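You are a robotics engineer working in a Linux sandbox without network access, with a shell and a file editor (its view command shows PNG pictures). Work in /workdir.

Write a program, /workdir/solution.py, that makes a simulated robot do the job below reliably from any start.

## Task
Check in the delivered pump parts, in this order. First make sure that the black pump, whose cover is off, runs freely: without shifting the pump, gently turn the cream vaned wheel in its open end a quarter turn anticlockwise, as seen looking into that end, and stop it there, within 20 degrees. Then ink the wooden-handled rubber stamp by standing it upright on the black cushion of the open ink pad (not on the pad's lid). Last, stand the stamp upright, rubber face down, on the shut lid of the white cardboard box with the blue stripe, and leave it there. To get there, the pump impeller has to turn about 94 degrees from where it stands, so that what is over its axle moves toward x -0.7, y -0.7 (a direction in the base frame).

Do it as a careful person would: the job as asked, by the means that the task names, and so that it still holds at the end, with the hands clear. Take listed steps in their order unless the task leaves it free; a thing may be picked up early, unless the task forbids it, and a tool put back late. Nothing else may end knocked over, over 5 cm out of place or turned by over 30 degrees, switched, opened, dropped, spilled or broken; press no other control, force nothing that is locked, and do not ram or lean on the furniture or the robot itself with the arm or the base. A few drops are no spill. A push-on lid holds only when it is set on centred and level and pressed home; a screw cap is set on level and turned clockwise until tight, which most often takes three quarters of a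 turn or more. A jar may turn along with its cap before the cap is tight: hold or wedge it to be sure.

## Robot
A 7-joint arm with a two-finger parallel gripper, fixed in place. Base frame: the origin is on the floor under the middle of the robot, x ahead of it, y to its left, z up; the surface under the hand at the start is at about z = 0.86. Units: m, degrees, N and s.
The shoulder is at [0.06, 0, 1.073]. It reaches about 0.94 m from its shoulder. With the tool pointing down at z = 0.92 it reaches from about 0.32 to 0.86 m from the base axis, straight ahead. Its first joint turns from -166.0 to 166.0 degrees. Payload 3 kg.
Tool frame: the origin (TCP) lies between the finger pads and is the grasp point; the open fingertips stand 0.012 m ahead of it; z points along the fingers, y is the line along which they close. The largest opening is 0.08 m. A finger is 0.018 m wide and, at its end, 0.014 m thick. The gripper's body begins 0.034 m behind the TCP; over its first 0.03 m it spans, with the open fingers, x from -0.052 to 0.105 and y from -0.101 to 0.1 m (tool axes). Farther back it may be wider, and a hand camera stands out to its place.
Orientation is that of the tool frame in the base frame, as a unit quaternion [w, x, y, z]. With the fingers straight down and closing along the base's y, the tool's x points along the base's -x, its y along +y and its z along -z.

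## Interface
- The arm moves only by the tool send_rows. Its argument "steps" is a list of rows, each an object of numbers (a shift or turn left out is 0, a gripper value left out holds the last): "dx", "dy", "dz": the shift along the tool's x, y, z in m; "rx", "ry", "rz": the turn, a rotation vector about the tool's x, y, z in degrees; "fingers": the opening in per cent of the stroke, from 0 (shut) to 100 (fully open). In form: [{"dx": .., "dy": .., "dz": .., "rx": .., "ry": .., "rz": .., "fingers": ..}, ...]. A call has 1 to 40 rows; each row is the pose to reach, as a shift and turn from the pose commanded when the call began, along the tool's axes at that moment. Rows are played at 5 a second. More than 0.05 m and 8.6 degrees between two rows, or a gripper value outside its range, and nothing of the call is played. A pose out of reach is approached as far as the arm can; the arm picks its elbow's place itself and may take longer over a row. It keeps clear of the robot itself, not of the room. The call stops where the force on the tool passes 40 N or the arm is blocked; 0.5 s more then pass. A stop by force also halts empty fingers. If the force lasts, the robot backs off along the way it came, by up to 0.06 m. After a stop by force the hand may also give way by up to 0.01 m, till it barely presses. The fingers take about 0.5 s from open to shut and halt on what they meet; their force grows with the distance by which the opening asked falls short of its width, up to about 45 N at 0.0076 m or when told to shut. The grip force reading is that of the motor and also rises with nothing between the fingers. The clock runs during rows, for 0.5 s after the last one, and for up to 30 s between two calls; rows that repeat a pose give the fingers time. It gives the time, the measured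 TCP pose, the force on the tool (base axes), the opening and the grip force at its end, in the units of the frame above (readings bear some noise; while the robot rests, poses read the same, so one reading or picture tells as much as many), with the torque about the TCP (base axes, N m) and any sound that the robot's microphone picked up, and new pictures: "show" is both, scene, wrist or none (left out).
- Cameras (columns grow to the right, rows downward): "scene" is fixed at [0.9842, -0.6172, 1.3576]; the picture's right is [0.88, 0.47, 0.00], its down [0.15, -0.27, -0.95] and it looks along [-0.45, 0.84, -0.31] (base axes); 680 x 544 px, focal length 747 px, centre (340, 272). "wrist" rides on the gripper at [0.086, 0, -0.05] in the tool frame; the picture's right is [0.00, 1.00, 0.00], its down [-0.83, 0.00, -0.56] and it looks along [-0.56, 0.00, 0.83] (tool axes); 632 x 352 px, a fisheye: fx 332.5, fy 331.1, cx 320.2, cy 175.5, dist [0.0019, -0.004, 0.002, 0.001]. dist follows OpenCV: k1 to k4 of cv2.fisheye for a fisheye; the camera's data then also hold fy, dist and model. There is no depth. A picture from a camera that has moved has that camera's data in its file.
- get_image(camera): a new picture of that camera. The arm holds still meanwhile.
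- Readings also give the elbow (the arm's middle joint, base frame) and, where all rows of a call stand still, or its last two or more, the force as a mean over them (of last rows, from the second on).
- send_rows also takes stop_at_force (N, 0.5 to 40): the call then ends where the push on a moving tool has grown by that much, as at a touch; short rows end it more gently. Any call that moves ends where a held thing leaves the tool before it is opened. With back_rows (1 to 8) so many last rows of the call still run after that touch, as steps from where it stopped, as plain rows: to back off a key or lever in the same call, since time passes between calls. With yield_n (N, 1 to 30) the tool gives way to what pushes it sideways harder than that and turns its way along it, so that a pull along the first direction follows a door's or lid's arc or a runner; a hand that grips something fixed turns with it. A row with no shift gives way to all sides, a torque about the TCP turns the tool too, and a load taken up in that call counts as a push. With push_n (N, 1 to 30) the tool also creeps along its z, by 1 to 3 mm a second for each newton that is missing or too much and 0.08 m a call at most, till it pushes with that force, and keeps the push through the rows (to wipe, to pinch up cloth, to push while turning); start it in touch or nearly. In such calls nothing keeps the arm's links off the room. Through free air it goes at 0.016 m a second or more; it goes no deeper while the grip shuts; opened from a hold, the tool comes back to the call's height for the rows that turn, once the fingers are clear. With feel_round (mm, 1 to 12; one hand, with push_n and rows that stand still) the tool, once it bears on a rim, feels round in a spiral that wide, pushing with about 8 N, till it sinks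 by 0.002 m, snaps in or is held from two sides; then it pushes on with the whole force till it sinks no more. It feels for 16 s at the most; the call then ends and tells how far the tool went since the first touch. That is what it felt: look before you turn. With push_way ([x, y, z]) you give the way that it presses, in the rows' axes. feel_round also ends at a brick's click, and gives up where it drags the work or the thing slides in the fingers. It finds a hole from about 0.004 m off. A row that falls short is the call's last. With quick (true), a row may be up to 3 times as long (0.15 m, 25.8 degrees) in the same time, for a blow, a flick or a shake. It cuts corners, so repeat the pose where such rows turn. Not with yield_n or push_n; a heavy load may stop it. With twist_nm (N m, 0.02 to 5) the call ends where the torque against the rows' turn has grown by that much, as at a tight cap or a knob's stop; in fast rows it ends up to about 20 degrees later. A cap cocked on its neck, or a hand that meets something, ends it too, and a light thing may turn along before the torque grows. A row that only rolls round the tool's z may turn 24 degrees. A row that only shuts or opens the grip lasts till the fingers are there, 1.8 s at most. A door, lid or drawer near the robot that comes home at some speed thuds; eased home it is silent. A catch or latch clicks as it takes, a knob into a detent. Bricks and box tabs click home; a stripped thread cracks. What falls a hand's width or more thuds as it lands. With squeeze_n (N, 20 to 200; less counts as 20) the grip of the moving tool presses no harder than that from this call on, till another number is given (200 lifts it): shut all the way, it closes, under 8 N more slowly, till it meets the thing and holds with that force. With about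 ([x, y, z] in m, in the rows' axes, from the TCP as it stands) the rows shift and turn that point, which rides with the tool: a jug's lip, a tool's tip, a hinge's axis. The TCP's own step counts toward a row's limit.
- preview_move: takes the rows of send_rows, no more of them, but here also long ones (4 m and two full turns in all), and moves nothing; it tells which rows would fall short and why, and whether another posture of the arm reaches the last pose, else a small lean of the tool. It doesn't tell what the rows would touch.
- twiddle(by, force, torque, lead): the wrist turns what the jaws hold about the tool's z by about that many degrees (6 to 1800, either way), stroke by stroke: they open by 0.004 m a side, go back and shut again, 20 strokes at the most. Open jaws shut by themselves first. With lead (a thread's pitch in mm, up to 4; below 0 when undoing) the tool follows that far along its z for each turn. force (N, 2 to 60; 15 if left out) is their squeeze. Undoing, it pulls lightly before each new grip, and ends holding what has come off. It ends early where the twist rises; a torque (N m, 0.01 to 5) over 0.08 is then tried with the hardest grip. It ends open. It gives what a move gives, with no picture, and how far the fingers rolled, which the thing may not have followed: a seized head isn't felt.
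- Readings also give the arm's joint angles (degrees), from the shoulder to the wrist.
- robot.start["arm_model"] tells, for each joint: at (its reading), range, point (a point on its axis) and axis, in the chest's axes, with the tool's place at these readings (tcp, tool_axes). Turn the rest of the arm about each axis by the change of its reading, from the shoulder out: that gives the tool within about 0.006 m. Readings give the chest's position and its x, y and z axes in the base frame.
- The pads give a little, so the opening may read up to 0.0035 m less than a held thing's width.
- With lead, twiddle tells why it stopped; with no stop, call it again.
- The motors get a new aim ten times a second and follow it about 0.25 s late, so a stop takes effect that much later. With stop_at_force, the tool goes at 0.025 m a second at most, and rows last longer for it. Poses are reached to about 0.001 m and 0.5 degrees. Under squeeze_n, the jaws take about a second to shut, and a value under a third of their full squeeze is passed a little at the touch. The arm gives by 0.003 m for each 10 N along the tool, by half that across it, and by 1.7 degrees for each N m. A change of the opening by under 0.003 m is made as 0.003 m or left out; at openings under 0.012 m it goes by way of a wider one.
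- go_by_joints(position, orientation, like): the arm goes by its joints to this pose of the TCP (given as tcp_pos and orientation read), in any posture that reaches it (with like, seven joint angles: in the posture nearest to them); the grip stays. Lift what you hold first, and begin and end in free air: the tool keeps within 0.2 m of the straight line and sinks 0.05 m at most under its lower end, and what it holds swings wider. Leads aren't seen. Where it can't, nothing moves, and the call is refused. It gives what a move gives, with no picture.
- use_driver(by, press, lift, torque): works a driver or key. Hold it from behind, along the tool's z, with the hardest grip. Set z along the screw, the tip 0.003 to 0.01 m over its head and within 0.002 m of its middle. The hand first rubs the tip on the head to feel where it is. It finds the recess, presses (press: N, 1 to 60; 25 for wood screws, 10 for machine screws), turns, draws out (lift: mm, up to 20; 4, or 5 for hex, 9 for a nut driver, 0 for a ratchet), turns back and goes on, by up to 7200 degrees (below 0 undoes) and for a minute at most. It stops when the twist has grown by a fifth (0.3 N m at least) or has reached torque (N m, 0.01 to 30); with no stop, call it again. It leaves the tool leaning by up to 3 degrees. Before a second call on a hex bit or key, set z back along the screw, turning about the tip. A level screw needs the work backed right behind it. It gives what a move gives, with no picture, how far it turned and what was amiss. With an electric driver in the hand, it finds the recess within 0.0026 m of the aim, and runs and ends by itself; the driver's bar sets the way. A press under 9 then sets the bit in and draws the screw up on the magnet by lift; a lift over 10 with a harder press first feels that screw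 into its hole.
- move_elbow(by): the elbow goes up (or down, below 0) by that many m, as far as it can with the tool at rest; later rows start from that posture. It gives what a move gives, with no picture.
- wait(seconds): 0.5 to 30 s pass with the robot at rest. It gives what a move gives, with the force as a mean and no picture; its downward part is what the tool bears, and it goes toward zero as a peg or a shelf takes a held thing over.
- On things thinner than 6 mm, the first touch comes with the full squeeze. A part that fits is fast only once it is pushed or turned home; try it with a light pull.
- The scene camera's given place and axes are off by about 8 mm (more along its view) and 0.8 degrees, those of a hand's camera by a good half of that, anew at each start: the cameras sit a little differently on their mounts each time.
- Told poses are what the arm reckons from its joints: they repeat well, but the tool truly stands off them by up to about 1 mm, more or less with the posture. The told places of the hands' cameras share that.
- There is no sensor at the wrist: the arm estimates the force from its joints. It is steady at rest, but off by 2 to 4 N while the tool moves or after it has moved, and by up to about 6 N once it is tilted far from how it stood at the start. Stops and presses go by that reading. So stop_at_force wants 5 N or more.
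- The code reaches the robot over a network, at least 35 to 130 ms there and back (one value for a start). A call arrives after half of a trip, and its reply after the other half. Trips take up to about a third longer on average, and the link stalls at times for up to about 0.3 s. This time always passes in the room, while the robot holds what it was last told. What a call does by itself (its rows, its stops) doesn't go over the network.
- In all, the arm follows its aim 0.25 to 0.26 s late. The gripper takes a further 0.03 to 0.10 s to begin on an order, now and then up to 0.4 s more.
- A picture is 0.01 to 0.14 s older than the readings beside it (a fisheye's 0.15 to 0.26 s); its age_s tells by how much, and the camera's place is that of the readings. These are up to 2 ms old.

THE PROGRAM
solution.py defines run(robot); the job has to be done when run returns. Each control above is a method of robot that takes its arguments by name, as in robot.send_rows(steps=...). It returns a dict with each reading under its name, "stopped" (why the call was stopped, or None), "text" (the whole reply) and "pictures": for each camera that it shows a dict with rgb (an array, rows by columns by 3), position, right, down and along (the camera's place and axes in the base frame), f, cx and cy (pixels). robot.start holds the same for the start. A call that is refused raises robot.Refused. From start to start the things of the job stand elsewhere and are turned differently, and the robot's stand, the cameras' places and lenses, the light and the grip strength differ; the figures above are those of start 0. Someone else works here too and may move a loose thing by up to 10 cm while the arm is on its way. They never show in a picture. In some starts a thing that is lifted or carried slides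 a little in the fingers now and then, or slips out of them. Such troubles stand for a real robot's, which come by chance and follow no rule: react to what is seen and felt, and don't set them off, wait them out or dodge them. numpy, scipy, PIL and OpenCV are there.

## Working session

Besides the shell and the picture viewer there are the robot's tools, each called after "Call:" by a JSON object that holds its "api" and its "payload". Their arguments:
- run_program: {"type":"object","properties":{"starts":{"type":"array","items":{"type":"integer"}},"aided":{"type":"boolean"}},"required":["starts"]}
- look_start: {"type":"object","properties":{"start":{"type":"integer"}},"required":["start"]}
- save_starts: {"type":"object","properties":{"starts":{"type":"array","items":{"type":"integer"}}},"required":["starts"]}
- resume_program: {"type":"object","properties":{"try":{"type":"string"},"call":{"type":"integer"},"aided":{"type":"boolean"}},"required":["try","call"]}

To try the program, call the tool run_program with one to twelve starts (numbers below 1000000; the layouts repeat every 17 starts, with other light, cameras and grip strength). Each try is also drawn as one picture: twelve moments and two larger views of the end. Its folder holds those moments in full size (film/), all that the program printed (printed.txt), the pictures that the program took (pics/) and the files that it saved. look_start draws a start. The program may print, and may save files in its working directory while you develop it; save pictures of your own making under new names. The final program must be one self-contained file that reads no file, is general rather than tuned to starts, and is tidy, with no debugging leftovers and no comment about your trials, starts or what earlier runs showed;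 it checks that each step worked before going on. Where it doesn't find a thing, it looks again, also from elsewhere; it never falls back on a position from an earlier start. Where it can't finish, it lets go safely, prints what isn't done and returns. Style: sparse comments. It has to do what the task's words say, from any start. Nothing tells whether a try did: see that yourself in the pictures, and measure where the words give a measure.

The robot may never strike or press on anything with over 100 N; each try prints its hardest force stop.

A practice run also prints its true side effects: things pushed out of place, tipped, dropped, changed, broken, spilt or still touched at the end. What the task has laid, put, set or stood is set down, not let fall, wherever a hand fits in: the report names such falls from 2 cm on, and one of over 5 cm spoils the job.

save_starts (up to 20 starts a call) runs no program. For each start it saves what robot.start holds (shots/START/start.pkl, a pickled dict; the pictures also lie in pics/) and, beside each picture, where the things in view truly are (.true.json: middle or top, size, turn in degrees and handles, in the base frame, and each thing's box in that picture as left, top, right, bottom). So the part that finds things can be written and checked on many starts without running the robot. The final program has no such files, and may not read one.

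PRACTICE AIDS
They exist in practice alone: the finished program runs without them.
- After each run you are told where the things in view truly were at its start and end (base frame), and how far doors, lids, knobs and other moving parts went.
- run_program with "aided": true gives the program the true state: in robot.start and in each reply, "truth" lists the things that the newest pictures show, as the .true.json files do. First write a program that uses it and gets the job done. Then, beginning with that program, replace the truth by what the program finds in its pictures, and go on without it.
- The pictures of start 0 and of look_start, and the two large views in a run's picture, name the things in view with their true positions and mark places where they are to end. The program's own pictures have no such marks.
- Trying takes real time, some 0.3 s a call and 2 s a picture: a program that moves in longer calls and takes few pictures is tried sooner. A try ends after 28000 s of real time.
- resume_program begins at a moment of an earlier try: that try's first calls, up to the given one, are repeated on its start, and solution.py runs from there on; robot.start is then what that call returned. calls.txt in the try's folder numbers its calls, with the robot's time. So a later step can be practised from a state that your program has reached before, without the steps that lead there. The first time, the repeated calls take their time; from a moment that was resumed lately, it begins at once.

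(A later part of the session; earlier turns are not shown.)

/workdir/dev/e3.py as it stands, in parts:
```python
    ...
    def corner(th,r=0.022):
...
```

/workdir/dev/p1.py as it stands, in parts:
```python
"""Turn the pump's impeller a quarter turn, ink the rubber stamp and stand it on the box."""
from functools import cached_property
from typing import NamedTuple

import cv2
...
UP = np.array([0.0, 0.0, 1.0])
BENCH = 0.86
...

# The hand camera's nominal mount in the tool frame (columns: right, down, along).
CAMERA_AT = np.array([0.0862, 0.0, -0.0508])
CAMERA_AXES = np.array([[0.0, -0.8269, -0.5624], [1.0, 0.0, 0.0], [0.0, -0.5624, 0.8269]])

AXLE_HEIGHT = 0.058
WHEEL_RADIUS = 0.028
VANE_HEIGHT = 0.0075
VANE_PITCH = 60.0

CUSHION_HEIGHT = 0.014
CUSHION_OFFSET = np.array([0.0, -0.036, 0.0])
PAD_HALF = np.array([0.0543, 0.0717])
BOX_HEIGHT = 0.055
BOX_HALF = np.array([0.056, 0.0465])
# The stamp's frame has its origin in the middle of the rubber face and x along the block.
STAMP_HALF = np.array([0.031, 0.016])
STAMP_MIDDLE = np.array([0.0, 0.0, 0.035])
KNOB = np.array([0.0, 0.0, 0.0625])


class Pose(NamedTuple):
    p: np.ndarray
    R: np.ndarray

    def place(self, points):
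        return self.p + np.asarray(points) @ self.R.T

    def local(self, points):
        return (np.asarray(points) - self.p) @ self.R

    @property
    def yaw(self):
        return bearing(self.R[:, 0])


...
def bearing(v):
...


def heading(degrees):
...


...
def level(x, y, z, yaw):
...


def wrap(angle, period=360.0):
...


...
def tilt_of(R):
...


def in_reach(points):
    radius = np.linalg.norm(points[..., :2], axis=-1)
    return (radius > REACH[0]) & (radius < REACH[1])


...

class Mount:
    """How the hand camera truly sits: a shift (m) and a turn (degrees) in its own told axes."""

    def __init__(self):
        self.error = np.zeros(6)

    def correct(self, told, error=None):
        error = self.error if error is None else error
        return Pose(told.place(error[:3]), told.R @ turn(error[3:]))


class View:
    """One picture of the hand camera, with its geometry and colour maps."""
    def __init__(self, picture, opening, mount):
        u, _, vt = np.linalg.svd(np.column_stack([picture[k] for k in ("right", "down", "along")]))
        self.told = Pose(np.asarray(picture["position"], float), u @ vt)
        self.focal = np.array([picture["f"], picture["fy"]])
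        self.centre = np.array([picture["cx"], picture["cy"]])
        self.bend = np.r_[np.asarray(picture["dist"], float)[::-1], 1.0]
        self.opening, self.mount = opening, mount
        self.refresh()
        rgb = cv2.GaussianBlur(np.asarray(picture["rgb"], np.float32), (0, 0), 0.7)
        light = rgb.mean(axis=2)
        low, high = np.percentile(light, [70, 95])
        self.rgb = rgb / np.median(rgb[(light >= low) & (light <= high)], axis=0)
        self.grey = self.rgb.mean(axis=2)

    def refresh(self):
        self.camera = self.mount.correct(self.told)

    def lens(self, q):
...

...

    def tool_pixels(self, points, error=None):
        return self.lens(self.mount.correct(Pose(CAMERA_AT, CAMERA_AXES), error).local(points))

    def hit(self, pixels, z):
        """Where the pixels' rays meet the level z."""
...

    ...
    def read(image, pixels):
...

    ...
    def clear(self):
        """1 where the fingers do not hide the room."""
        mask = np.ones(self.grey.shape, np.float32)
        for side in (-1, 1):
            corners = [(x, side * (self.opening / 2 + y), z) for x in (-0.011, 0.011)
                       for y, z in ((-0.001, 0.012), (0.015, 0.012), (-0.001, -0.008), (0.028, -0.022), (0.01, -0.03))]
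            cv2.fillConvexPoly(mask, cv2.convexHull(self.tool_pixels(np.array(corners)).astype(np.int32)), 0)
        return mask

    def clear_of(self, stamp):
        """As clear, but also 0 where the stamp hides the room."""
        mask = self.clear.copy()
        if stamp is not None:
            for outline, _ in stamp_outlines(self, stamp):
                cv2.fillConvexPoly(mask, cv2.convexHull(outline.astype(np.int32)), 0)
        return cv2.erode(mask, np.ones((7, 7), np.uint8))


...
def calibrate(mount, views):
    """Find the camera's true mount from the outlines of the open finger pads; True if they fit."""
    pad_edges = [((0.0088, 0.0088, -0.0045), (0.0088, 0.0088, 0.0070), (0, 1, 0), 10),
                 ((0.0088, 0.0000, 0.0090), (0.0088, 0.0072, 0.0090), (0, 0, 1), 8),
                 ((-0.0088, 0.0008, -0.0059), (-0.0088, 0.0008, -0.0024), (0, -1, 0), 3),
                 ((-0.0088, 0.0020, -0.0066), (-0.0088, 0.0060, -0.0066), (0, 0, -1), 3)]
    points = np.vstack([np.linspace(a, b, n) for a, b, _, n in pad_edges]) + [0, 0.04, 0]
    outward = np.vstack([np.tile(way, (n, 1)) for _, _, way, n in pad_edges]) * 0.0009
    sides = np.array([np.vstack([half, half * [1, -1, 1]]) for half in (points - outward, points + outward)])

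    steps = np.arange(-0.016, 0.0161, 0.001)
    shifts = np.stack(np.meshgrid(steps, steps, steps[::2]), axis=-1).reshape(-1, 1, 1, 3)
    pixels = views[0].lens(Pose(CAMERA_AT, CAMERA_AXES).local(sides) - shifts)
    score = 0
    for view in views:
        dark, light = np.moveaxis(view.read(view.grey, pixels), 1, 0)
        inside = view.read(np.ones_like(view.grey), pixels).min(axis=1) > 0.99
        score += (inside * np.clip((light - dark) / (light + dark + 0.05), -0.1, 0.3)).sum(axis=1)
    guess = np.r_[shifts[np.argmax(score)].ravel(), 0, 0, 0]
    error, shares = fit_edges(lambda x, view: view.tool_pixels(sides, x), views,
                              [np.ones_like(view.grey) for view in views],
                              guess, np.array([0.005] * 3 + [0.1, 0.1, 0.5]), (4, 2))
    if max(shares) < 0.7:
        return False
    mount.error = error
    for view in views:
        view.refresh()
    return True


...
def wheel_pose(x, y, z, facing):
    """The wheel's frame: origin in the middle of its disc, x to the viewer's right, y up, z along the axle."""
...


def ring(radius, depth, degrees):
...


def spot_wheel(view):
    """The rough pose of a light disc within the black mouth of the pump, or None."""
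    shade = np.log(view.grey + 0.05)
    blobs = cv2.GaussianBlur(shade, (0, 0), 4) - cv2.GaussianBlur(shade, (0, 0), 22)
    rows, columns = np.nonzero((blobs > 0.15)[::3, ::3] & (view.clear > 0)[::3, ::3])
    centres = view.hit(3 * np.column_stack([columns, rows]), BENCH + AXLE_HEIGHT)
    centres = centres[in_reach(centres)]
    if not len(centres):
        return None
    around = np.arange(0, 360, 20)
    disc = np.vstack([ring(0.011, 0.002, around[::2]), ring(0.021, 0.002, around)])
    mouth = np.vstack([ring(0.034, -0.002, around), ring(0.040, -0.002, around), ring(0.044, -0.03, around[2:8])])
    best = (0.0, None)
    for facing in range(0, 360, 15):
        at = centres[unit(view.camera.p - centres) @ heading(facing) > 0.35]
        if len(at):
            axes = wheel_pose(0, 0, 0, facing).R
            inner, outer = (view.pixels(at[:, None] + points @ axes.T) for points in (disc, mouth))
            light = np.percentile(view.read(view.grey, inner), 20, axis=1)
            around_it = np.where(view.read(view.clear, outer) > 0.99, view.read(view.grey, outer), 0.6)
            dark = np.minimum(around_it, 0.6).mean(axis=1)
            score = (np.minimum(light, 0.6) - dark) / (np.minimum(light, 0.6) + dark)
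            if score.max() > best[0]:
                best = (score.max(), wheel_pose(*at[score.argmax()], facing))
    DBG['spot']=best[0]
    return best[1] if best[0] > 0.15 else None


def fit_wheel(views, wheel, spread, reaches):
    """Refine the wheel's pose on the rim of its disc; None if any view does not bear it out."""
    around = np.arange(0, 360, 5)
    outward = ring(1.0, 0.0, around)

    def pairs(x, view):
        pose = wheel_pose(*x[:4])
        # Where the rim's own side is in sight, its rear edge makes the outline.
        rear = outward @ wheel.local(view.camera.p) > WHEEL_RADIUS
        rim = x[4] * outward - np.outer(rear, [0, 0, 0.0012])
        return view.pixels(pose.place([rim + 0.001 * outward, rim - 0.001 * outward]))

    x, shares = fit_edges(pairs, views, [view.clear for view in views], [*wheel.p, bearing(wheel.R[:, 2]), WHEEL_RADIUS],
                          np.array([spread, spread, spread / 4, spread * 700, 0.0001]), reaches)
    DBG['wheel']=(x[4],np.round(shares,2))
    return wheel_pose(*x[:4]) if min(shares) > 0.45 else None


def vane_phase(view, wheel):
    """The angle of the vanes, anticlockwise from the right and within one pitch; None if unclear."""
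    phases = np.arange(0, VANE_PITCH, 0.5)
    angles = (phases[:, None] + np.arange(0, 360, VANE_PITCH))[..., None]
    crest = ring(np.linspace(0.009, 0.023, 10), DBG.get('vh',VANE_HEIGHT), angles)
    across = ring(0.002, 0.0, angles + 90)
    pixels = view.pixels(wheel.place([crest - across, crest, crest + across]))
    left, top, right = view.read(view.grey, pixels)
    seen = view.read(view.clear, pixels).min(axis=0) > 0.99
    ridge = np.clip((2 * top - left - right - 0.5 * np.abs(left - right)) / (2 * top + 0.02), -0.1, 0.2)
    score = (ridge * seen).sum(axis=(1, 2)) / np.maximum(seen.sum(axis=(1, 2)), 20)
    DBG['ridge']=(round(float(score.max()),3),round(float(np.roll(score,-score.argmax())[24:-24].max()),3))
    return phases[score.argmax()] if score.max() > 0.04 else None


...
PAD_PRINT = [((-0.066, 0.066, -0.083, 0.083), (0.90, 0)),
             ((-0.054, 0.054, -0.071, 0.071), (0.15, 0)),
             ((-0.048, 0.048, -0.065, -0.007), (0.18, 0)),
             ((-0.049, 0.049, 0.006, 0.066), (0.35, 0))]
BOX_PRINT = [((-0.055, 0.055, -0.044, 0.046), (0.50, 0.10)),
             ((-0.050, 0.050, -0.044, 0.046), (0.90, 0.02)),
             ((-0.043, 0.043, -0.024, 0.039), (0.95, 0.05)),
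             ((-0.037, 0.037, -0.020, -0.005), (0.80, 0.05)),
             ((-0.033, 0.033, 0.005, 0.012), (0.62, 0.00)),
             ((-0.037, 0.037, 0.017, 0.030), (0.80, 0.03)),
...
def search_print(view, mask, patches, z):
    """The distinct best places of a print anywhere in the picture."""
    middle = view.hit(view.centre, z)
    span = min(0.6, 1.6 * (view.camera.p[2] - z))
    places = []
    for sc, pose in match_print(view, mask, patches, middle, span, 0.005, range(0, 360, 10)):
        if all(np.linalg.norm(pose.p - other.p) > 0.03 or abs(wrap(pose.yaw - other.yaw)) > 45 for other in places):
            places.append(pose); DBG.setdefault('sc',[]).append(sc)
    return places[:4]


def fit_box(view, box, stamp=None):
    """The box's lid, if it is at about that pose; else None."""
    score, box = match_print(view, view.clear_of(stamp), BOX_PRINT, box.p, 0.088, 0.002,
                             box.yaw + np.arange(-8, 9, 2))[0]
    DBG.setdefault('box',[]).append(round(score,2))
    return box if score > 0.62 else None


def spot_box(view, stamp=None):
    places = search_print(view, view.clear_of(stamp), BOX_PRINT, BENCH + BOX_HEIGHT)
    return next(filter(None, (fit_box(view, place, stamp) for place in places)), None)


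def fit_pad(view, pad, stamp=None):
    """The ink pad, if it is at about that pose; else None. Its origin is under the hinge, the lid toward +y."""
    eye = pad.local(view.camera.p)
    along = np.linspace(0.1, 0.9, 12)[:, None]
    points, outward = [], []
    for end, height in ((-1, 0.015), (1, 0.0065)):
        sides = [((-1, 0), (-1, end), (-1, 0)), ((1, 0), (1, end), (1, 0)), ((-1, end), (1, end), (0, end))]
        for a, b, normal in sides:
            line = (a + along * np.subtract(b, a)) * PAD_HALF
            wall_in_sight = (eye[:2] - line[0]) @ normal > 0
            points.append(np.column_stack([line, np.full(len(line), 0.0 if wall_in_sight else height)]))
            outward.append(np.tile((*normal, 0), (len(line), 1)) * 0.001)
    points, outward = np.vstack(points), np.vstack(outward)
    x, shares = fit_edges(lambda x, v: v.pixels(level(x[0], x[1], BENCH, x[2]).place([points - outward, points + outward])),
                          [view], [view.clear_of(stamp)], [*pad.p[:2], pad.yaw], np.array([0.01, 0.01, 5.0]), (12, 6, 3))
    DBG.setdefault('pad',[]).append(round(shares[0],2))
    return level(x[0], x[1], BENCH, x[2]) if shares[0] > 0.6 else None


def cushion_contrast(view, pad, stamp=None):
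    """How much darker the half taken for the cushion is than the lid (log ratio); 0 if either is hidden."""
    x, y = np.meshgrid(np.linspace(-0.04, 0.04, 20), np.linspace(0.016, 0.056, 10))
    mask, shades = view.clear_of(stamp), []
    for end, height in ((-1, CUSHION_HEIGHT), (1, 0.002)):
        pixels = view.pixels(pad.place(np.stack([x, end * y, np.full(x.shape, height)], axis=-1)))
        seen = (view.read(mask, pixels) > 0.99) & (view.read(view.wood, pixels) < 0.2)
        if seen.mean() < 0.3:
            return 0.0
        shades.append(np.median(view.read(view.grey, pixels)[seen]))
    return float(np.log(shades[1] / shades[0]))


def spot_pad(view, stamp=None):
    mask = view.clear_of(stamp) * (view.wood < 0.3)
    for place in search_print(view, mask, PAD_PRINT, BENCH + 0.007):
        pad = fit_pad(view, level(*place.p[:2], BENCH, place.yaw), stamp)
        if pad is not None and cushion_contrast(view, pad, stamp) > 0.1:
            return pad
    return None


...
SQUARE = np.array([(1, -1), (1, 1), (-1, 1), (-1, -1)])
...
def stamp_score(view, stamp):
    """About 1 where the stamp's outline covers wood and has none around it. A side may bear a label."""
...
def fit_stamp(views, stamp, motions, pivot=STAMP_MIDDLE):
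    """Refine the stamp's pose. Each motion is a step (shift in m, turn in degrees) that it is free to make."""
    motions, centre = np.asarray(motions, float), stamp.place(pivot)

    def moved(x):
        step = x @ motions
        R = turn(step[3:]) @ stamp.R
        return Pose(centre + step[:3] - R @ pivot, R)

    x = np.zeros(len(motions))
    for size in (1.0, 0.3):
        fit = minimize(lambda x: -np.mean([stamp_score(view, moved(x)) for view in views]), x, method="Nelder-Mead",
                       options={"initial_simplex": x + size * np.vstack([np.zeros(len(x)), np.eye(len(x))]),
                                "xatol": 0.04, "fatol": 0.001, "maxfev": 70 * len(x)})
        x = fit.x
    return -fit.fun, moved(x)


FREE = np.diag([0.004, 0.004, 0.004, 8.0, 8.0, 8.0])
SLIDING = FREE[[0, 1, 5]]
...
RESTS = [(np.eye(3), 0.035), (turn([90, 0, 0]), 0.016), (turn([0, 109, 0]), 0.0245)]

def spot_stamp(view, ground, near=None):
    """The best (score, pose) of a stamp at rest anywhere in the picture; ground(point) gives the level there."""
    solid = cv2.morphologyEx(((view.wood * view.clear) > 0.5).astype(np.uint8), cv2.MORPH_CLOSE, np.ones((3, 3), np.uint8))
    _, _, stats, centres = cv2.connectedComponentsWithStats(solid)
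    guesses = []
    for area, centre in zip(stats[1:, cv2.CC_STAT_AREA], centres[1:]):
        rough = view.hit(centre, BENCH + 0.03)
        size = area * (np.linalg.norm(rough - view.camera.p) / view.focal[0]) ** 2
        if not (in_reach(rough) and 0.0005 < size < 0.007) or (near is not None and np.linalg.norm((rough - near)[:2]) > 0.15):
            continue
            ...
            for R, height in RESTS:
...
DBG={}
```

View /workdir/v/a.png

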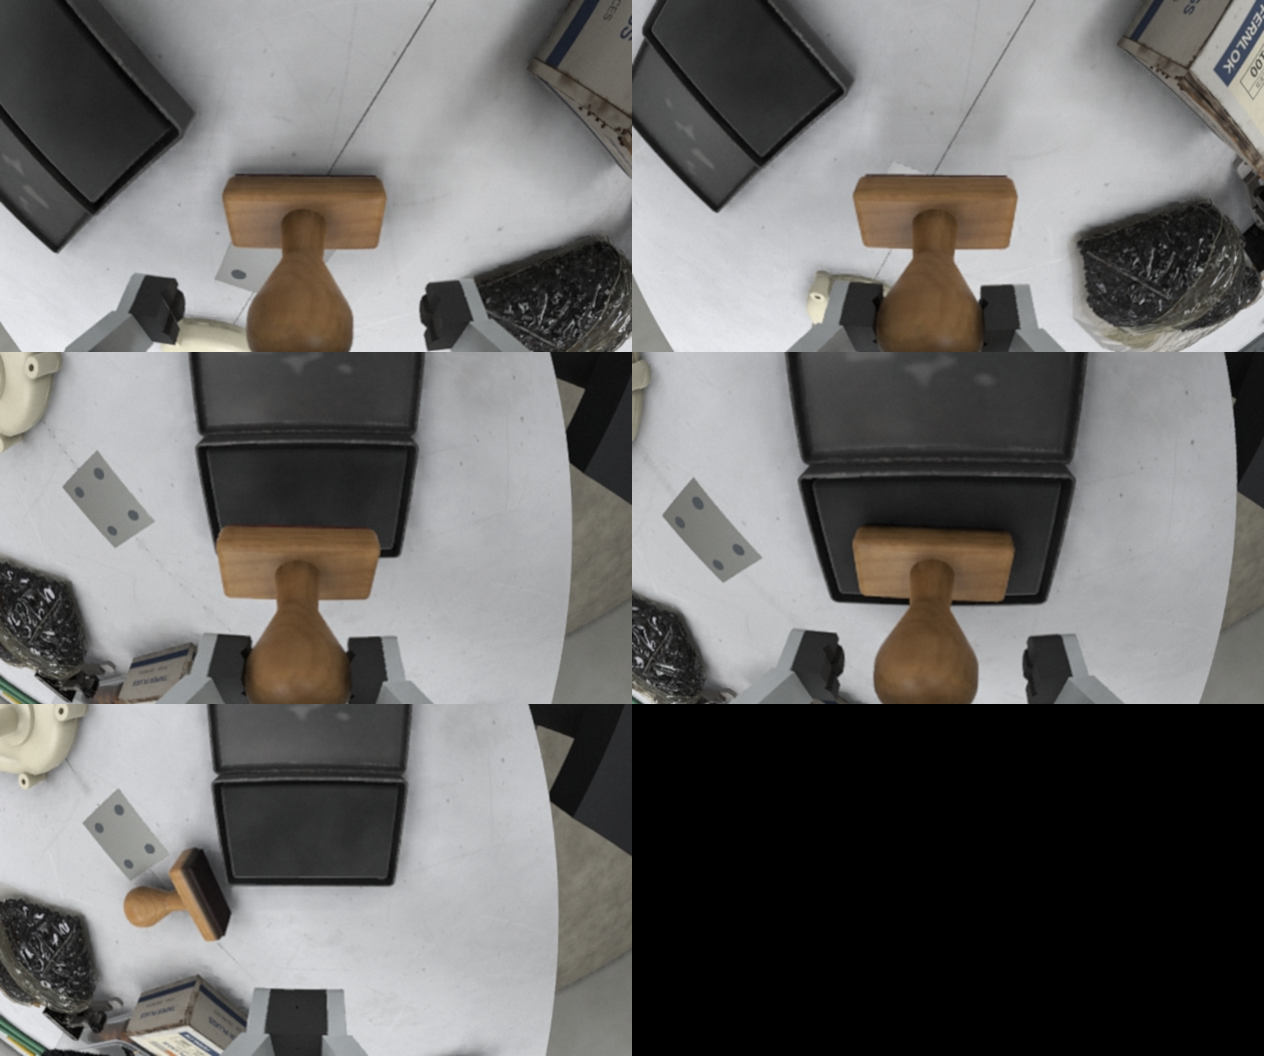

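```bash
cd /workdir/dev; python - <<'E'
s=open('p1.py').read()
import re
# strip hooks
s=s.replace("; DBG.setdefault('sc',[]).append(sc)","").replace("for sc, pose in match_print","for _, pose in match_print")
s=s.replace("DBG.get('vh',VANE_HEIGHT)","VANE_HEIGHT")
s='\n'.join(l for l in s.split('\n') if 'DBG' not in l)
head=s[:s.index('def spot_stamp')]
open('main.py','w').write(head)
E
python - <<'E'
p='/workdir/dev/main.py'
s=open(p).read()
def rep(a,b):
    global s
    assert a in s,a
    s=s.replace(a,b)

rep('''STAMP_HALF = np.array([0.031, 0.016])
STAMP_MIDDLE = np.array([0.0, 0.0, 0.035])
KNOB = np.array([0.0, 0.0, 0.0625])
''','''STAMP_HALF = np.array([0.030, 0.014])
STAMP_MIDDLE = np.array([0.0, 0.0, 0.035])
UNDER_KNOB = np.array([0.0, 0.0, 0.048])
KNOB = np.array([0.0, 0.0, 0.0625])
''')
rep('''CUSHION_HEIGHT = 0.014
CUSHION_OFFSET = np.array([0.0, -0.036, 0.0])
''','''CUSHION = np.array([0.0, -0.036, 0.014])
CUSHION_HALF = np.array([0.048, 0.029])
''')
rep("((-1, CUSHION_HEIGHT), (1, 0.002))","((-1, CUSHION[2]), (1, 0.002))")
rep('''    @property
    def yaw(self):''','''    def times(self, other):
        return Pose(self.place(other.p), self.R @ other.R)

    def inverse(self):
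        return Pose(-self.p @ self.R, self.R.T)

    def raised(self, height):
        return Pose(self.p + height * UP, self.R)

    def toward(self, other, share):
        way = Rotation.from_matrix(self.R.T @ other.R).as_rotvec(degrees=True)
        return Pose(self.p + share * (other.p - self.p), self.R @ turn(share * way))

    @property
    def yaw(self):''')
rep('''def in_reach(points):''','''def angle_between(a, b):
    return float(np.degrees(Rotation.from_matrix(a.R.T @ b.R).magnitude()))


def in_reach(points):''')
# camera follows the mount
rep('''        self.refresh()
        rgb =''','''        rgb =''')
rep('''    def refresh(self):
        self.camera = self.mount.correct(self.told)
''','''    @property
    def camera(self):
        return self.told.times(self.mount.error)
''')
rep('''class Mount:
    """How the hand camera truly sits: a shift (m) and a turn (degrees) in its own told axes."""

    def __init__(self):
        self.error = np.zeros(6)

    def correct(self, told, error=None):
        error = self.error if error is None else error
        return Pose(told.place(error[:3]), told.R @ turn(error[3:]))
''','''class Mount:
    """How the hand camera truly sits, relative to where it is told to be."""
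    error = Pose(np.zeros(3), np.eye(3))
''')
rep('''    def tool_pixels(self, points, error=None):
        return self.lens(self.mount.correct(Pose(CAMERA_AT, CAMERA_AXES), error).local(points))
''','''    def tool_pixels(self, points, error):
        return self.lens(CAMERA.times(error).local(points))
''')
rep("self.tool_pixels(np.array(corners)).astype(np.int32)), 0)","outline.astype(np.int32)), 0)")
rep("            cv2.fillConvexPoly(mask, cv2.convexHull(outline.astype(np.int32)), 0)\n        return mask","            outline = self.tool_pixels(corners, self.mount.error)\n            cv2.fillConvexPoly(mask, cv2.convexHull(outline.astype(np.int32)), 0)\n        return mask")
rep('''# The hand camera's nominal mount in the tool frame (columns: right, down, along).
CAMERA_AT = np.array([0.0862, 0.0, -0.0508])
CAMERA_AXES = np.array([[0.0, -0.8269, -0.5624], [1.0, 0.0, 0.0], [0.0, -0.5624, 0.8269]])

''','')
rep('''class Mount:''','''# The hand camera's nominal mount in the tool frame (columns: right, down, along).
CAMERA = Pose(np.array([0.0862, 0.0, -0.0508]),
              np.array([[0.0, -0.8269, -0.5624], [1.0, 0.0, 0.0], [0.0, -0.5624, 0.8269]]))


class Mount:''')
rep("Pose(CAMERA_AT, CAMERA_AXES).local(sides)","CAMERA.local(sides)")
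rep('''    error, shares = fit_edges(lambda x, view: view.tool_pixels(sides, x), views,
                              [np.ones_like(view.grey) for view in views],
                              guess, np.array([0.005] * 3 + [0.1, 0.1, 0.5]), (4, 2))
    if max(shares) < 0.7:
        return False
    mount.error = error
    for view in views:
        view.refresh()
    return True
''','''    x, shares = fit_edges(lambda x, view: view.tool_pixels(sides, Pose(x[:3], turn(x[3] * UP))), views,
                          [np.ones_like(view.grey) for view in views], guess, np.array([0.005] * 3 + [0.5]), (4, 2))
    if max(shares) < 0.75:
        return False
    mount.error = Pose(x[:3], turn(x[3] * UP))
    return True
''')
rep("ravel(), 0, 0, 0]","ravel(), 0]")
# wheel: radius is fixed
rep("pose = wheel_pose(*x[:4])","pose = wheel_pose(*x)")
rep("rim = x[4] * outward","rim = WHEEL_RADIUS * outward")
rep('''bearing(wheel.R[:, 2]), WHEEL_RADIUS],
                          np.array([spread, spread, spread / 4, spread * 700, 0.0001]), reaches)''','''bearing(wheel.R[:, 2])],
                          np.array([spread, spread, spread / 4, spread * 700]), reaches)''')
rep("return wheel_pose(*x[:4]) if min(shares) > 0.45 else None","return wheel_pose(*x) if min(shares) > 0.55 else None")
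rep('"""The rough pose of a light disc within the black mouth of the pump, or None."""','"""Rough poses of a light disc within the black mouth of the pump: the best one, if any."""')
rep('''    if not len(centres):
        return None
''','')
rep("best = (0.0, None)","best = (0.25, [])")
rep("best = (score.max(), wheel_pose(*at[score.argmax()], facing))","best = (score.max(), [wheel_pose(*at[score.argmax()], facing)])")
rep("    return best[1] if best[0] > 0.15 else None","    return best[1]")
rep("def spot_wheel","def spot_wheels")
rep("if score.max() > 0.04 else None","if score.max() > 0.07 else None")
rep('''def spot_box(view, stamp=None):
    places = search_print(view, view.clear_of(stamp), BOX_PRINT, BENCH + BOX_HEIGHT)
    return next(filter(None, (fit_box(view, place, stamp) for place in places)), None)
''','''def spot_boxes(view, stamp):
    places = search_print(view, view.clear_of(stamp), BOX_PRINT, BENCH + BOX_HEIGHT)
    return filter(None, (fit_box(view, place, stamp) for place in places))
''')
rep("def fit_box(view, box, stamp=None):","def fit_box(view, box, stamp):")
rep("def fit_pad(view, pad, stamp=None):","def fit_pad(view, pad, stamp):")
rep("def cushion_contrast(view, pad, stamp=None):","def cushion_contrast(view, pad, stamp):")
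rep("if shares[0] > 0.6 else None","if shares[0] > 0.75 else None")
rep('''def spot_pad(view, stamp=None):
    mask = view.clear_of(stamp) * (view.wood < 0.3)
    for place in search_print(view, mask, PAD_PRINT, BENCH + 0.007):
        pad = fit_pad(view, level(*place.p[:2], BENCH, place.yaw), stamp)
        if pad is not None and cushion_contrast(view, pad, stamp) > 0.1:
            return pad
    return None
''','''def spot_pads(view, stamp):
    places = search_print(view, view.clear_of(stamp) * (view.wood < 0.3), PAD_PRINT, BENCH + 0.007)
    pads = filter(None, (fit_pad(view, level(*place.p[:2], BENCH, place.yaw), stamp) for place in places))
    return (pad for pad in pads if cushion_contrast(view, pad, stamp) > 0.25)
''')
rep("    return -fit.fun, moved(x)","    return min(stamp_score(view, moved(x)) for view in views), moved(x)")
s+='''def spot_stamps(view, near=None):
    """Likely poses of the stamp at rest on the bench or at the box's height, best first."""
    solid = (view.wood * view.clear > 0.5).astype(np.uint8)
    _, _, stats, centres = cv2.connectedComponentsWithStats(cv2.morphologyEx(solid, cv2.MORPH_CLOSE, np.ones((3, 3))))
    fits = []
    for area, centre in zip(stats[1:, cv2.CC_STAT_AREA], centres[1:]):
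        rough = view.hit(centre, BENCH + 0.05)
        size = area * (np.linalg.norm(rough - view.camera.p) / view.focal[0]) ** 2
        if not (in_reach(rough) and 0.0004 < size < 0.006):
            continue
        if near is not None and np.linalg.norm((rough - near)[:2]) > 0.16:
            continue
        guesses = []
        for floor, (R, height) in product((BENCH + 0.005, BENCH + BOX_HEIGHT), RESTS):
            middle = view.hit(centre, floor + height)
            poses = [Pose(middle - spin @ STAMP_MIDDLE, spin) for spin in turn(np.outer(range(0, 360, 20), UP)) @ R]
            guesses.append(max(poses, key=lambda pose: stamp_score(view, pose)))
        fits.append(max((fit_stamp([view], pose, SLIDING) for pose in guesses), key=merit))
    return [pose for score, pose in sorted(fits, key=merit, reverse=True) if score > 0.65]


def merit(fit):
    """Wooden blocks and sticks pass more easily for a lying stamp than for a standing one."""
    score, stamp = fit
    return score - 0.06 * (tilt_of(stamp.R) > 45)


'''
rep("from functools import cached_property\n","from functools import cached_property\nfrom itertools import product\n")
open('/workdir/dev/see.py','w').write(s)
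E
cat > act.py <<'E'
# ---------------------------------------------------------------- the arm

class Setback(Exception):
    """Something went amiss that another attempt may put right."""


class Stuck(Exception):
    """The job cannot go on."""


def hand(azimuth, lean=0.0):
    """Tool axes with the camera looking toward the azimuth and the fingers tipped that way by lean."""
    return turn(azimuth * UP) @ turn([0, 180 - lean, 0])


def camera_at(point, azimuth, lean=0.0):
    R = hand(azimuth, lean)
    return Pose(point - R @ CAMERA.p, R)


def easy_azimuth(point):
    """About the middle of the wrist's range over that point."""
    return bearing(point) + 20


def vantage(point, swing=0.0, height=0.25):
    azimuth = easy_azimuth(point) + swing
    return camera_at(point + height * (UP - 0.5 * heading(azimuth)), azimuth)


def station(radius, azimuth, z, swing, lean):
    return Pose(radius * heading(azimuth) + z * UP, hand(azimuth + swing, lean))


STATIONS = [station(0.45, 35, 1.27, 0, 3), station(0.48, 35, 1.18, 60, 12), station(0.45, 60, 1.27, 0, 3),
            station(0.45, 10, 1.27, 0, 3), station(0.55, 35, 1.20, -30, 0), station(0.36, 45, 1.22, 0, -8),
            station(0.45, 95, 1.27, 0, 3), station(0.45, -30, 1.27, 0, 3)]
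SAFE_HEIGHT = BENCH + 0.17


class Arm:
    def __init__(self, robot):
        self.robot, self.mount = robot, Mount()
        self.note(robot.start)

    def note(self, reply):
        w, x, y, z = reply["orientation"]
        self.pose = Pose(np.array(reply["tcp_pos"], float), Rotation.from_quat([x, y, z, w]).as_matrix())
        self.opening = reply["width"]
        return reply

    def row(self, pose):
        step = self.pose.inverse().times(pose)
        values = *step.p, *Rotation.from_matrix(step.R).as_rotvec(degrees=True)
        return dict(zip(("dx", "dy", "dz", "rx", "ry", "rz"), map(float, values)))

    def move(self, *poses, step=0.04, **options):
        """Go in straight lines through the poses; False if the move was stopped."""
        path = [self.pose]
        for pose in poses:
            last = path[-1]
            count = int(max(np.linalg.norm(pose.p - last.p) / step, angle_between(last, pose) / 7.5)) + 1
            path += [last.toward(pose, k / count) for k in range(1, count + 1)]
        for k in range(1, len(path), 40):
            if self.note(self.robot.send_rows(steps=[self.row(pose) for pose in path[k:k + 40]], **options))["stopped"]:
                return False
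        return True

    def travel(self, goal, height=SAFE_HEIGHT, step=0.04):
        """Rise to the height, swing about the base and come down on the goal."""
        ends = [pose.raised(max(height - pose.p[2], 0)) for pose in (self.pose, goal)]
        azimuths = [bearing(pose.p) for pose in ends]
        first, last = (level(0, 0, 0, -azimuth).times(pose) for azimuth, pose in zip(azimuths, ends))
        arc = [level(0, 0, 0, np.interp(share, (0, 1), azimuths)).times(first.toward(last, share))
               for share in np.linspace(0, 1, 2 + int(np.ptp(azimuths) / 15))]
        return self.move(*arc, goal, step=step)

    def creep(self, *poses, step=0.004):
        """Go gently through the poses; False if something keeps resisting."""
        for _ in range(3):
            if self.move(*poses, step=step, stop_at_force=8):
                return True
            poses = poses[np.argmin([np.linalg.norm(pose.p - self.pose.p) for pose in poses]):]
        return False

    def grip(self, opening):
        self.note(self.robot.send_rows(steps=[{"fingers": 100 * opening / FULL_OPENING}] * 3))

    def look(self, pose=None):
        if pose is not None:
            self.travel(pose)
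        self.note(self.robot.wait(seconds=0.6))
        return View(self.robot.get_image(camera="wrist")["pictures"]["wrist"], self.opening, self.mount)

    def search(self, name, spot, confirm, hint=None, stations=STATIONS):
        """Check the hint, then each sighting from one station after another, till one is confirmed."""
        sightings = (sighting for pose in stations for sighting in spot(self.look(pose)))
        for sighting in chain([] if hint is None else [hint], sightings):
            found = confirm(sighting)
            if found is not None:
                return found
        raise Stuck(f"the {name} is nowhere to be seen")


# ---------------------------------------------------------------- turning the impeller

QUARTER_TURN = 94.0
FINGER_CORNER = np.array([-0.009, 0.054, 0.012])
FINGER_THICKNESS = 0.014
PUSH_RADIUS = 0.022
PUSH_DEPTH = 0.0028
VANE_RANGE = (87.0, 152.0)  # where a fingertip can push a vane between the studs of the cover


def measure_wheel(arm, wheel):
    """The wheel's exact pose from four near views, which also calibrate the camera; None if it is no wheel."""
    def look(place, swing, lean):
        return arm.look(camera_at(wheel.place(place), bearing(-wheel.R[:, 2]) + swing, lean))

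    if abs(wrap(bearing(-wheel.R[:, 2]) - easy_azimuth(wheel.p))) > 110:
        return None
    views = [look([0, 0.18, 0.22], 0, 18)]
    calibrate(arm.mount, views)
    near = [seen for seen in spot_wheels(views[0]) if np.linalg.norm(seen.p - wheel.p) < 0.08]
    wheel = fit_wheel(views, near[0], 0.02, (8, 4, 2)) if near else None
    if wheel is None:
        return None
    views += [look([0.06, 0.10, 0.14], 23, 22), look([-0.06, 0.10, 0.14], -23, 22), look([0, 0.09, 0.14], 0, 25)]
    wheel = fit_wheel(views[1:], wheel, 0.01, (12, 6, 3, 2)) if calibrate(arm.mount, views) else None
    return None if wheel is None or vane_phase(views[-1], wheel) is None else wheel


class Impeller:
    """Turns the wheel with the outer corner of the open left finger, one vane at a time."""

    def __init__(self, arm):
        self.arm = arm
        self.wheel = arm.search("pump's wheel", spot_wheels, lambda wheel: measure_wheel(arm, wheel),
                                stations=STATIONS[1:] + STATIONS[:1])
        self.turned, self.phase = 0.0, None

    def finger_at(self, right, up):
        R = hand(bearing(-self.wheel.R[:, 2]), 6)
        return Pose(self.wheel.place([right, up, PUSH_DEPTH]) - R @ FINGER_CORNER, R)

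    def follow(self, pushed):
        """Read the vanes and add up how far they truly went; pushed must be well under their pitch."""
        for _ in range(3):
            view = self.arm.look()
            phase = vane_phase(view, fit_wheel([view], self.wheel, 0.002, (6, 3)) or self.wheel)
            if phase is not None:
                if self.phase is not None:
                    self.turned += pushed / 2 + wrap(phase - self.phase - pushed / 2, VANE_PITCH)
                self.phase = phase
                return
        raise Stuck("the vanes cannot be made out")

    def stroke(self):
        vane = VANE_RANGE[0] + (self.phase - VANE_RANGE[0]) % VANE_PITCH
        end = min(vane + QUARTER_TURN - self.turned, VANE_RANGE[1])
        up = PUSH_RADIUS * np.sin(np.radians(vane))
        gap = up / np.tan(np.radians([vane, vane - VANE_PITCH]))
        right = min(gap.mean() - FINGER_THICKNESS / 2, gap[0] + 0.006)
        free = self.arm.creep(self.finger_at(right, 0.036), self.finger_at(right, up))
        for start, stop in pairwise(np.linspace(vane, end, 2 + int((end - vane) / 38))):
            if free:
                corners = ring(PUSH_RADIUS, 0.0, np.linspace(start, stop, 9) - 2.5)
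                free = self.arm.creep(*(self.finger_at(*corner[:2]) for corner in corners))
                self.follow(stop - start)
        self.arm.creep(self.finger_at(self.wheel.local(self.arm.pose.place(FINGER_CORNER))[0], 0.036))
        self.follow(0)

    def turn(self):
        self.arm.move(self.finger_at(0, 0.06), self.finger_at(0, 0.04), step=0.02)
        self.follow(0)
        for _ in range(5):
            if self.turned < QUARTER_TURN - 10:
                self.stroke()
        self.arm.move(self.arm.pose.raised(0.08), step=0.02)
        if abs(self.turned - QUARTER_TURN) > 16:
            raise Stuck(f"the wheel has turned by {self.turned:.0f} degrees")
        print(f"The wheel runs freely and has turned by {self.turned:.0f} degrees.")


# ---------------------------------------------------------------- handling the stamp

CARRY_HEIGHT = BENCH + BOX_HEIGHT + 0.02
HANDLE_OPENING = 0.056


class Stand(NamedTuple):
    """A thing to stand the stamp on: how it is found, and the middle and half size of its top."""
    name: str
    spot: Callable
    fit: Callable
    top: np.ndarray
    half: np.ndarray

    def bears(self, pose, stamp):
        corners = pose.local(stamp.place(np.column_stack([SQUARE * STAMP_HALF, np.zeros(4)]))) - self.top
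        return (tilt_of(stamp.R) < 12 and abs(corners[:, 2].mean()) < 0.007
                and np.all(np.abs(corners[:, :2]) < self.half + 0.002))


PAD = Stand("ink pad", spot_pads, fit_pad, CUSHION, CUSHION_HALF)
BOX = Stand("box", spot_boxes, fit_box, np.zeros(3), BOX_HALF)


class Stamper:
    def __init__(self, arm):
        self.arm = arm
        self.stamp = None  # its pose when last seen or set down
        self.held = None  # its pose in the tool frame while it is gripped
        self.places = {}

    def stamp_now(self):
        return self.stamp if self.held is None else self.arm.pose.times(self.held)

    def measure_stamp(self, rough):
        middle = rough.place(STAMP_MIDDLE)
        first = self.arm.look(vantage(middle, -25, 0.22))
        for stamp in spot_stamps(first, middle)[:2]:
            second = self.arm.look(vantage(stamp.place(STAMP_MIDDLE), 35, 0.22))
            guesses = [stamp] + spot_stamps(second, stamp.place(STAMP_MIDDLE))[:1]
            score, stamp = max((fit_stamp([first, second], guess, FREE) for guess in guesses), key=merit)
            if score > 0.76:
                return stamp
        return None

    def find_stamp(self):
        self.stamp = self.arm.search("stamp", spot_stamps, self.measure_stamp, self.stamp)

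    def find(self, stand):
        def spot(view):
            return stand.spot(view, self.stamp_now())

        def confirm(rough):
            return next(spot(self.arm.look(vantage(rough.p))), None)

        self.places[stand.name] = self.arm.search(stand.name, spot, confirm, self.places.get(stand.name))
        return self.places[stand.name]

    def grip_azimuth(self, stand):
        """Share the turn of the wrist between here and the stand, and keep the fingers off the box."""
        azimuths = easy_azimuth(self.stamp.p) + np.arange(-60, 61, 10)
        cost = np.abs(azimuths - azimuths.mean() + self.swing(stand, self.stamp) / 2)
        box = self.places[BOX.name]
        if self.stamp.p[2] < box.p[2] - 0.02:
            for side in (-90, 90):
                fingers = box.local(self.stamp.p + ring(0.05, 0.0, azimuths + side))[:, :2]
                cost += 5000 * np.maximum(0.015 - (np.abs(fingers) - BOX_HALF).max(axis=1), 0)
        return azimuths[cost.argmin()]

    def swing(self, stand, stamp):
        """The least turn of the wrist that squares the stamp with the stand."""
        place = self.places[stand.name]
        return wrap(place.yaw - bearing(place.p) - stamp.yaw + bearing(stamp.p), 180)

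    def recheck_stamp(self):
        """Refine the stamp's pose from where the hand is; tells how far off it was."""
        score, stamp = fit_stamp([self.arm.look()], self.stamp, SLIDING)
        if score < 0.7:
            raise Setback("the stamp is not where it was")
        shift, self.stamp = np.linalg.norm(stamp.p - self.stamp.p), stamp
        return shift

    def pick_up(self, stand):
        self.stamp = level(*self.stamp.p, self.stamp.yaw)
        R = hand(self.grip_azimuth(stand))
        self.arm.travel(Pose(self.stamp.place(UNDER_KNOB), R).raised(0.06))
        self.arm.grip(HANDLE_OPENING)
        self.recheck_stamp()
        grasp = Pose(self.stamp.place(UNDER_KNOB), R)
        if not self.arm.creep(grasp.raised(0.05), grasp, step=0.005):
            raise Setback("something is in the way of the fingers")
        if self.recheck_stamp() > 0.004:
            raise Setback("the stamp has shifted")
        self.arm.grip(0)
        self.held = self.arm.pose.inverse().times(self.stamp)
        self.check_grip()

    def check_grip(self):
        if self.arm.opening < 0.008:
            self.stamp, self.held = self.stamp_now(), None
            self.stamp.p[2] = BENCH
            raise Setback("the stamp is not in the fingers")

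    def see_held(self):
        """Look at how the stamp sits in the fingers; gives the picture."""
        view = self.arm.look()
        self.check_grip()
        x, y, z = self.arm.pose.R.T
        motions = [np.r_[0.002 * x, 0, 0, 0], np.r_[0.003 * z, 0, 0, 0], np.r_[0, 0, 0, 6 * y], np.r_[0, 0, 0, 6 * z]]
        score, stamp = fit_stamp([view], self.stamp_now(), motions, self.held.local(np.zeros(3)))
        if score > 0.65:
            self.held = self.arm.pose.inverse().times(stamp)
        return view

    def hand_over(self, stand):
        """The tool's pose that stands the held stamp square in the middle of the stand."""
        place, stamp = self.places[stand.name], self.stamp_now()
        yaw = stamp.yaw - bearing(stamp.p) + bearing(place.p) + self.swing(stand, stamp)
        return level(*place.place(stand.top), yaw).times(self.held.inverse())

    def carry_to(self, stand):
        """Bring the stamp just over the stand, following the stand if it is not where it was."""
        for _ in range(6):
            height = CARRY_HEIGHT + self.arm.pose.p[2] - self.stamp_now().p[2]
            self.arm.travel(self.hand_over(stand).raised(0.025), height, step=0.02)
            view = self.see_held()
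            place = stand.fit(view, self.places[stand.name], self.stamp_now())
            if place is None:
                self.find(stand)
                self.check_grip()
                continue
            self.places[stand.name] = place
            if np.linalg.norm(self.hand_over(stand).raised(0.025).p - self.arm.pose.p) < 0.012:
                return
        raise Stuck(f"the stamp cannot be lined up with the {stand.name}")

    def lower(self, goal):
        """Go down till the stamp bears on something; False if it meets nothing at about the goal."""
        self.arm.move(goal.raised(0.012), step=0.005, stop_at_force=8)
        for _ in range(3):
            if self.arm.move(goal.raised(-0.01), step=0.002, stop_at_force=6):
                return False
            self.check_grip()
            if self.arm.pose.p[2] < goal.p[2] + 0.006:
                return True
        return False

    def release(self):
        self.stamp, self.held = self.stamp_now(), None
        self.arm.grip(HANDLE_OPENING)

    def withdraw(self):
        self.arm.move(Pose(self.arm.pose.place([0, 0, -0.07]), self.arm.pose.R), step=0.015)
        self.arm.grip(FULL_OPENING)

    def set_down(self, stand):
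        for _ in range(3):
            self.carry_to(stand)
            if self.lower(self.hand_over(stand)):
                self.release()
                return
            self.find(stand)
            self.check_grip()
        raise Stuck(f"the {stand.name} does not take the stamp's weight")

    def stand_on(self, stand):
        if not self.places:
            self.find(BOX)
        for attempts_left in range(7, -1, -1):
            self.find_stamp()
            if stand.bears(self.find(stand), self.stamp):
                print(f"The stamp stands on the {stand.name}.")
                return
            if attempts_left:
                try:
                    self.pick_up(stand)
                    self.set_down(stand)
                except Setback as setback:
                    print(f"Trying again: {setback}.")
                    self.arm.grip(HANDLE_OPENING)
                self.withdraw()
        raise Stuck(f"the stamp does not come to stand on the {stand.name}")

    def let_go(self):
        if self.held is not None and self.arm.opening > 0.008:
            self.arm.move(self.arm.pose.raised(BENCH - self.stamp_now().p[2] - 0.01), step=0.003, stop_at_force=6)
            self.release()
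        self.arm.move(self.arm.pose.raised(max(SAFE_HEIGHT + 0.05 - self.arm.pose.p[2], 0)), step=0.02)


def run(robot):
    arm = Arm(robot)
    stamper = Stamper(arm)
    steps = {"turning the pump's wheel": lambda: Impeller(arm).turn(),
             "inking the stamp": lambda: stamper.stand_on(PAD),
             "standing the stamp on the box": lambda: stamper.stand_on(BOX)}
    for done, step in enumerate(steps.values()):
        try:
            step()
        except (Stuck, robot.Refused) as trouble:
            stamper.let_go()
            print(f"Stopped because {trouble}. Not done: {', '.join(list(steps)[done:])}.")
            return
E
sed -i 's/^from itertools import product/from itertools import chain, pairwise, product/; s/^from typing import NamedTuple/from typing import Callable, NamedTuple/; s/^REACH = .*/&\nFULL_OPENING = 0.08/' see.py
cat > tail.py <<'E'


# ================= DEV ONLY =================
import pickle, time as _t
np.set_printoptions(precision=1, suppress=True, linewidth=200)
LOG=[]; NOTES=[]
def say(*a): NOTES.append(' '.join(str(x) for x in a))
_note=Arm.note
def note(self,reply):
    self.rep=reply
    r=_note(self,reply)
    if reply.get('stopped'): say('  t',reply['time_s'],'STOP',reply['stopped'][:60],self.pose.p*1e3,reply['force'],reply['width'])
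    return r
Arm.note=note
import inspect
def look(self,pose=None):
    if pose is not None: self.travel(pose)
    self.note(self.robot.wait(seconds=0.6))
    r=self.robot.get_image(camera='wrist'); tag=inspect.stack()[1].function
    LOG.append(dict(pic=r['pictures']['wrist'],p=self.pose.p,R=self.pose.R,tag=tag,cam='wrist',truth=r.get('truth') or [],width=self.opening,q=self.rep['joint angles'],t=self.rep['time_s'],err=tuple(self.mount.error)))
    say('look',len(LOG)-1,tag,'t',self.rep['time_s'],self.pose.p*1e3,'w',self.opening,'q',np.round(self.rep['joint angles']).astype(int), '' if pose is None else 'miss %.1f'%(1e3*np.linalg.norm(pose.p-self.pose.p)))
    for t in LOG[-1]['truth']:
        if t['name']=='rubber stamp' and tag in('see_held','recheck_stamp','measure_stamp'): say('     true',t['centre'],t['tilt'],t['yaw'],t['foot_top_z'])
    return View(r['pictures']['wrist'],self.opening,self.mount)
Arm.look=look
_fs=fit_stamp
def fit_stamp(views,stamp,motions,*a):
    sc,s=_fs(views,stamp,motions,*a)
    f=inspect.stack(0)
    if 'spot_stamps' not in [x.function for x in f[:3]]: say('     fit %.2f'%sc,s.place([0,0,0.039])*1e3,'tilt %.1f yaw %.0f foot %.1f'%(tilt_of(s.R),s.yaw,s.p[2]*1e3))
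    return sc,s
_fe=fit_edges
def fit_edges(*a):
    x,sh=_fe(*a); say('     ',inspect.stack(0)[1].function,np.round(x,4).tolist(),np.round(sh,2).tolist()); return x,sh
_mp=match_print
def match_print(*a):
    r=_mp(*a)
    if inspect.stack(0)[1].function=='fit_box': say('      box %.2f'%r[0][0],r[0][1].p*1e3,round(r[0][1].yaw))
    return r
_fo=Impeller.follow
def follow(self,p):
    _fo(self,p); say('   turned',self.turned,self.phase,[t['now'] for t in LOG[-1]['truth'] if t['name']=='pump impeller'])
Impeller.follow=follow
_run=run
def run(robot):
    try: _run(robot)
    finally:
        pickle.dump(LOG,open('log.pkl','wb')); open('notes.txt','w').write('\n'.join(NOTES)+'\n')
E
cat > mk.sh <<'E'
#!/bin/sh
cd /workdir/dev; cat see.py act.py > main.py
if [ "$1" = final ]; then cp main.py ../solution.py; else cat main.py tail.py $1 > ../solution.py; fi
python -c "import ast,sys; ast.parse(open('/workdir/solution.py').read())"; python -c "import main"
E
chmod +x mk.sh; ./mk.sh; python -c "
from main import *
print(hand(135,6).round(3)); import lib0; print(lib0.hand(135,6).round(3))"
```

```text
[[ 0.703 -0.707 -0.074]
 [-0.703 -0.707  0.074]
 [-0.105  0.    -0.995]]
[[ 0.703 -0.707 -0.074]
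 [-0.703 -0.707  0.074]
 [-0.105  0.    -0.995]]
```

Call:
{"api": "run_program", "payload": {"starts": [6], "aided": true}}

```text
start 6: the program ran to its end; ended at 292 s after 165 calls; force stops 0; side effects: stamp tipped; picture: runs/007_start6/film.png
truly, at the start (base frame, m): pump impeller middle [0.208, 0.584, 0.918], turned to -3.9 degrees (shut 0.0, open 360.0); rubber stamp middle [0.566, 0.349, 0.899], turned 71.0 degrees; ink pad top [0.473, 0.275, 0.874], turned -164.0 degrees; taper plug box lid middle [0.531, 0.523, 0.914], turned to -0.0 degrees (shut 0.0, open 150.0); small wing nut middle [0.199, 0.541, 0.945], turned 45.0 degrees; small wing nut middle [0.245, 0.587, 0.954], turned 45.0 degrees; small wing nut middle [0.206, 0.548, 0.881], turned 45.0 degrees; small wing nut middle [0.251, 0.593, 0.89], turned 45.0 degrees; lock washer box lid middle [0.427, 0.567, 0.903], turned to -0.0 degrees (shut 0.0, open 150.0); water pump middle [0.151, 0.641, 0.912], turned 45.0 degrees; lock washer box middle [0.429, 0.569, 0.881], turned -55.0 degrees; cap screw box lid middle [0.479, 0.601, 0.915], turned to -0.0 degrees (shut 0.0, open 150.0); cap screw box middle [0.477, 0.6, 0.887], turned -48.0 degrees; ink pad middle [0.483, 0.241, 0.868], turned -164.0 degrees; taper plug box middle [0.529, 0.521, 0.887], turned -46.0 degrees
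truly, at the end (base frame, m): pump impeller middle [0.208, 0.584, 0.918], turned to 92.1 degrees (shut 0.0, open 360.0); rubber stamp middle [0.51, 0.155, 0.877], turned 18.0 degrees; ink pad top [0.475, 0.273, 0.874], turned -164.0 degrees; taper plug box lid middle [0.531, 0.523, 0.914], turned to -0.0 degrees (shut 0.0, open 150.0); ink pad middle [0.484, 0.239, 0.868], turned -164.0 degrees; pump head middle [0.699, 0.247, 0.886], turned -45.0 degrees; taper plug box middle [0.529, 0.521, 0.887], turned -46.0 degrees; lock washer box lid middle [0.427, 0.567, 0.903], turned to -0.0 degrees (shut 0.0, open 150.0); lock washer box middle [0.429, 0.569, 0.881], turned -55.0 degrees; cap screw box lid middle [0.479, 0.601, 0.915], turned to -0.0 degrees (shut 0.0, open 150.0); cap screw box middle [0.477, 0.6, 0.887], turned -48.0 degrees; small wing nut middle [0.199, 0.541, 0.945], turned 45.0 degrees; button middle [0.853, 0.146, 0.884], slid to -0.0 (shut 0.0, open 0.002)
truly, parts that move: pump impeller turns from 0 (shut) to 360 (open) degrees: -3.9 at the start, -3.9 to 92.1 on the way, 92.1 at the end; taper plug box lid turns from 0 (shut) to 150 (open) degrees: -0 at the start, -0 to -0 on the way, -0 at the end; lock washer box lid turns from 0 (shut) to 150 (open) degrees: -0 at the start, -0 to -0 on the way, -0 at the end; cap screw box lid turns from 0 (shut) to 150 (open) degrees: -0 at the start, -0 to -0 on the way, -0 at the end; clamp arm turns from 0 (shut) to 90 (open) degrees: -0 at the start, -0 to -0 on the way, -0 at the end; clamp lever turns from 0 (shut) to 40 (open) degrees: -0 at the start, -0 to -0 on the way, -0 at the end; button slides from 0 (shut) to 2 (open) mm: -0 at the start, -0 to -0 on the way, -0 at the end
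The wheel runs freely and has turned by 96 degrees.
Stopped because the stamp cannot be lined up with the ink pad. Not done: inking the stamp, standing the stamp on the box.
```

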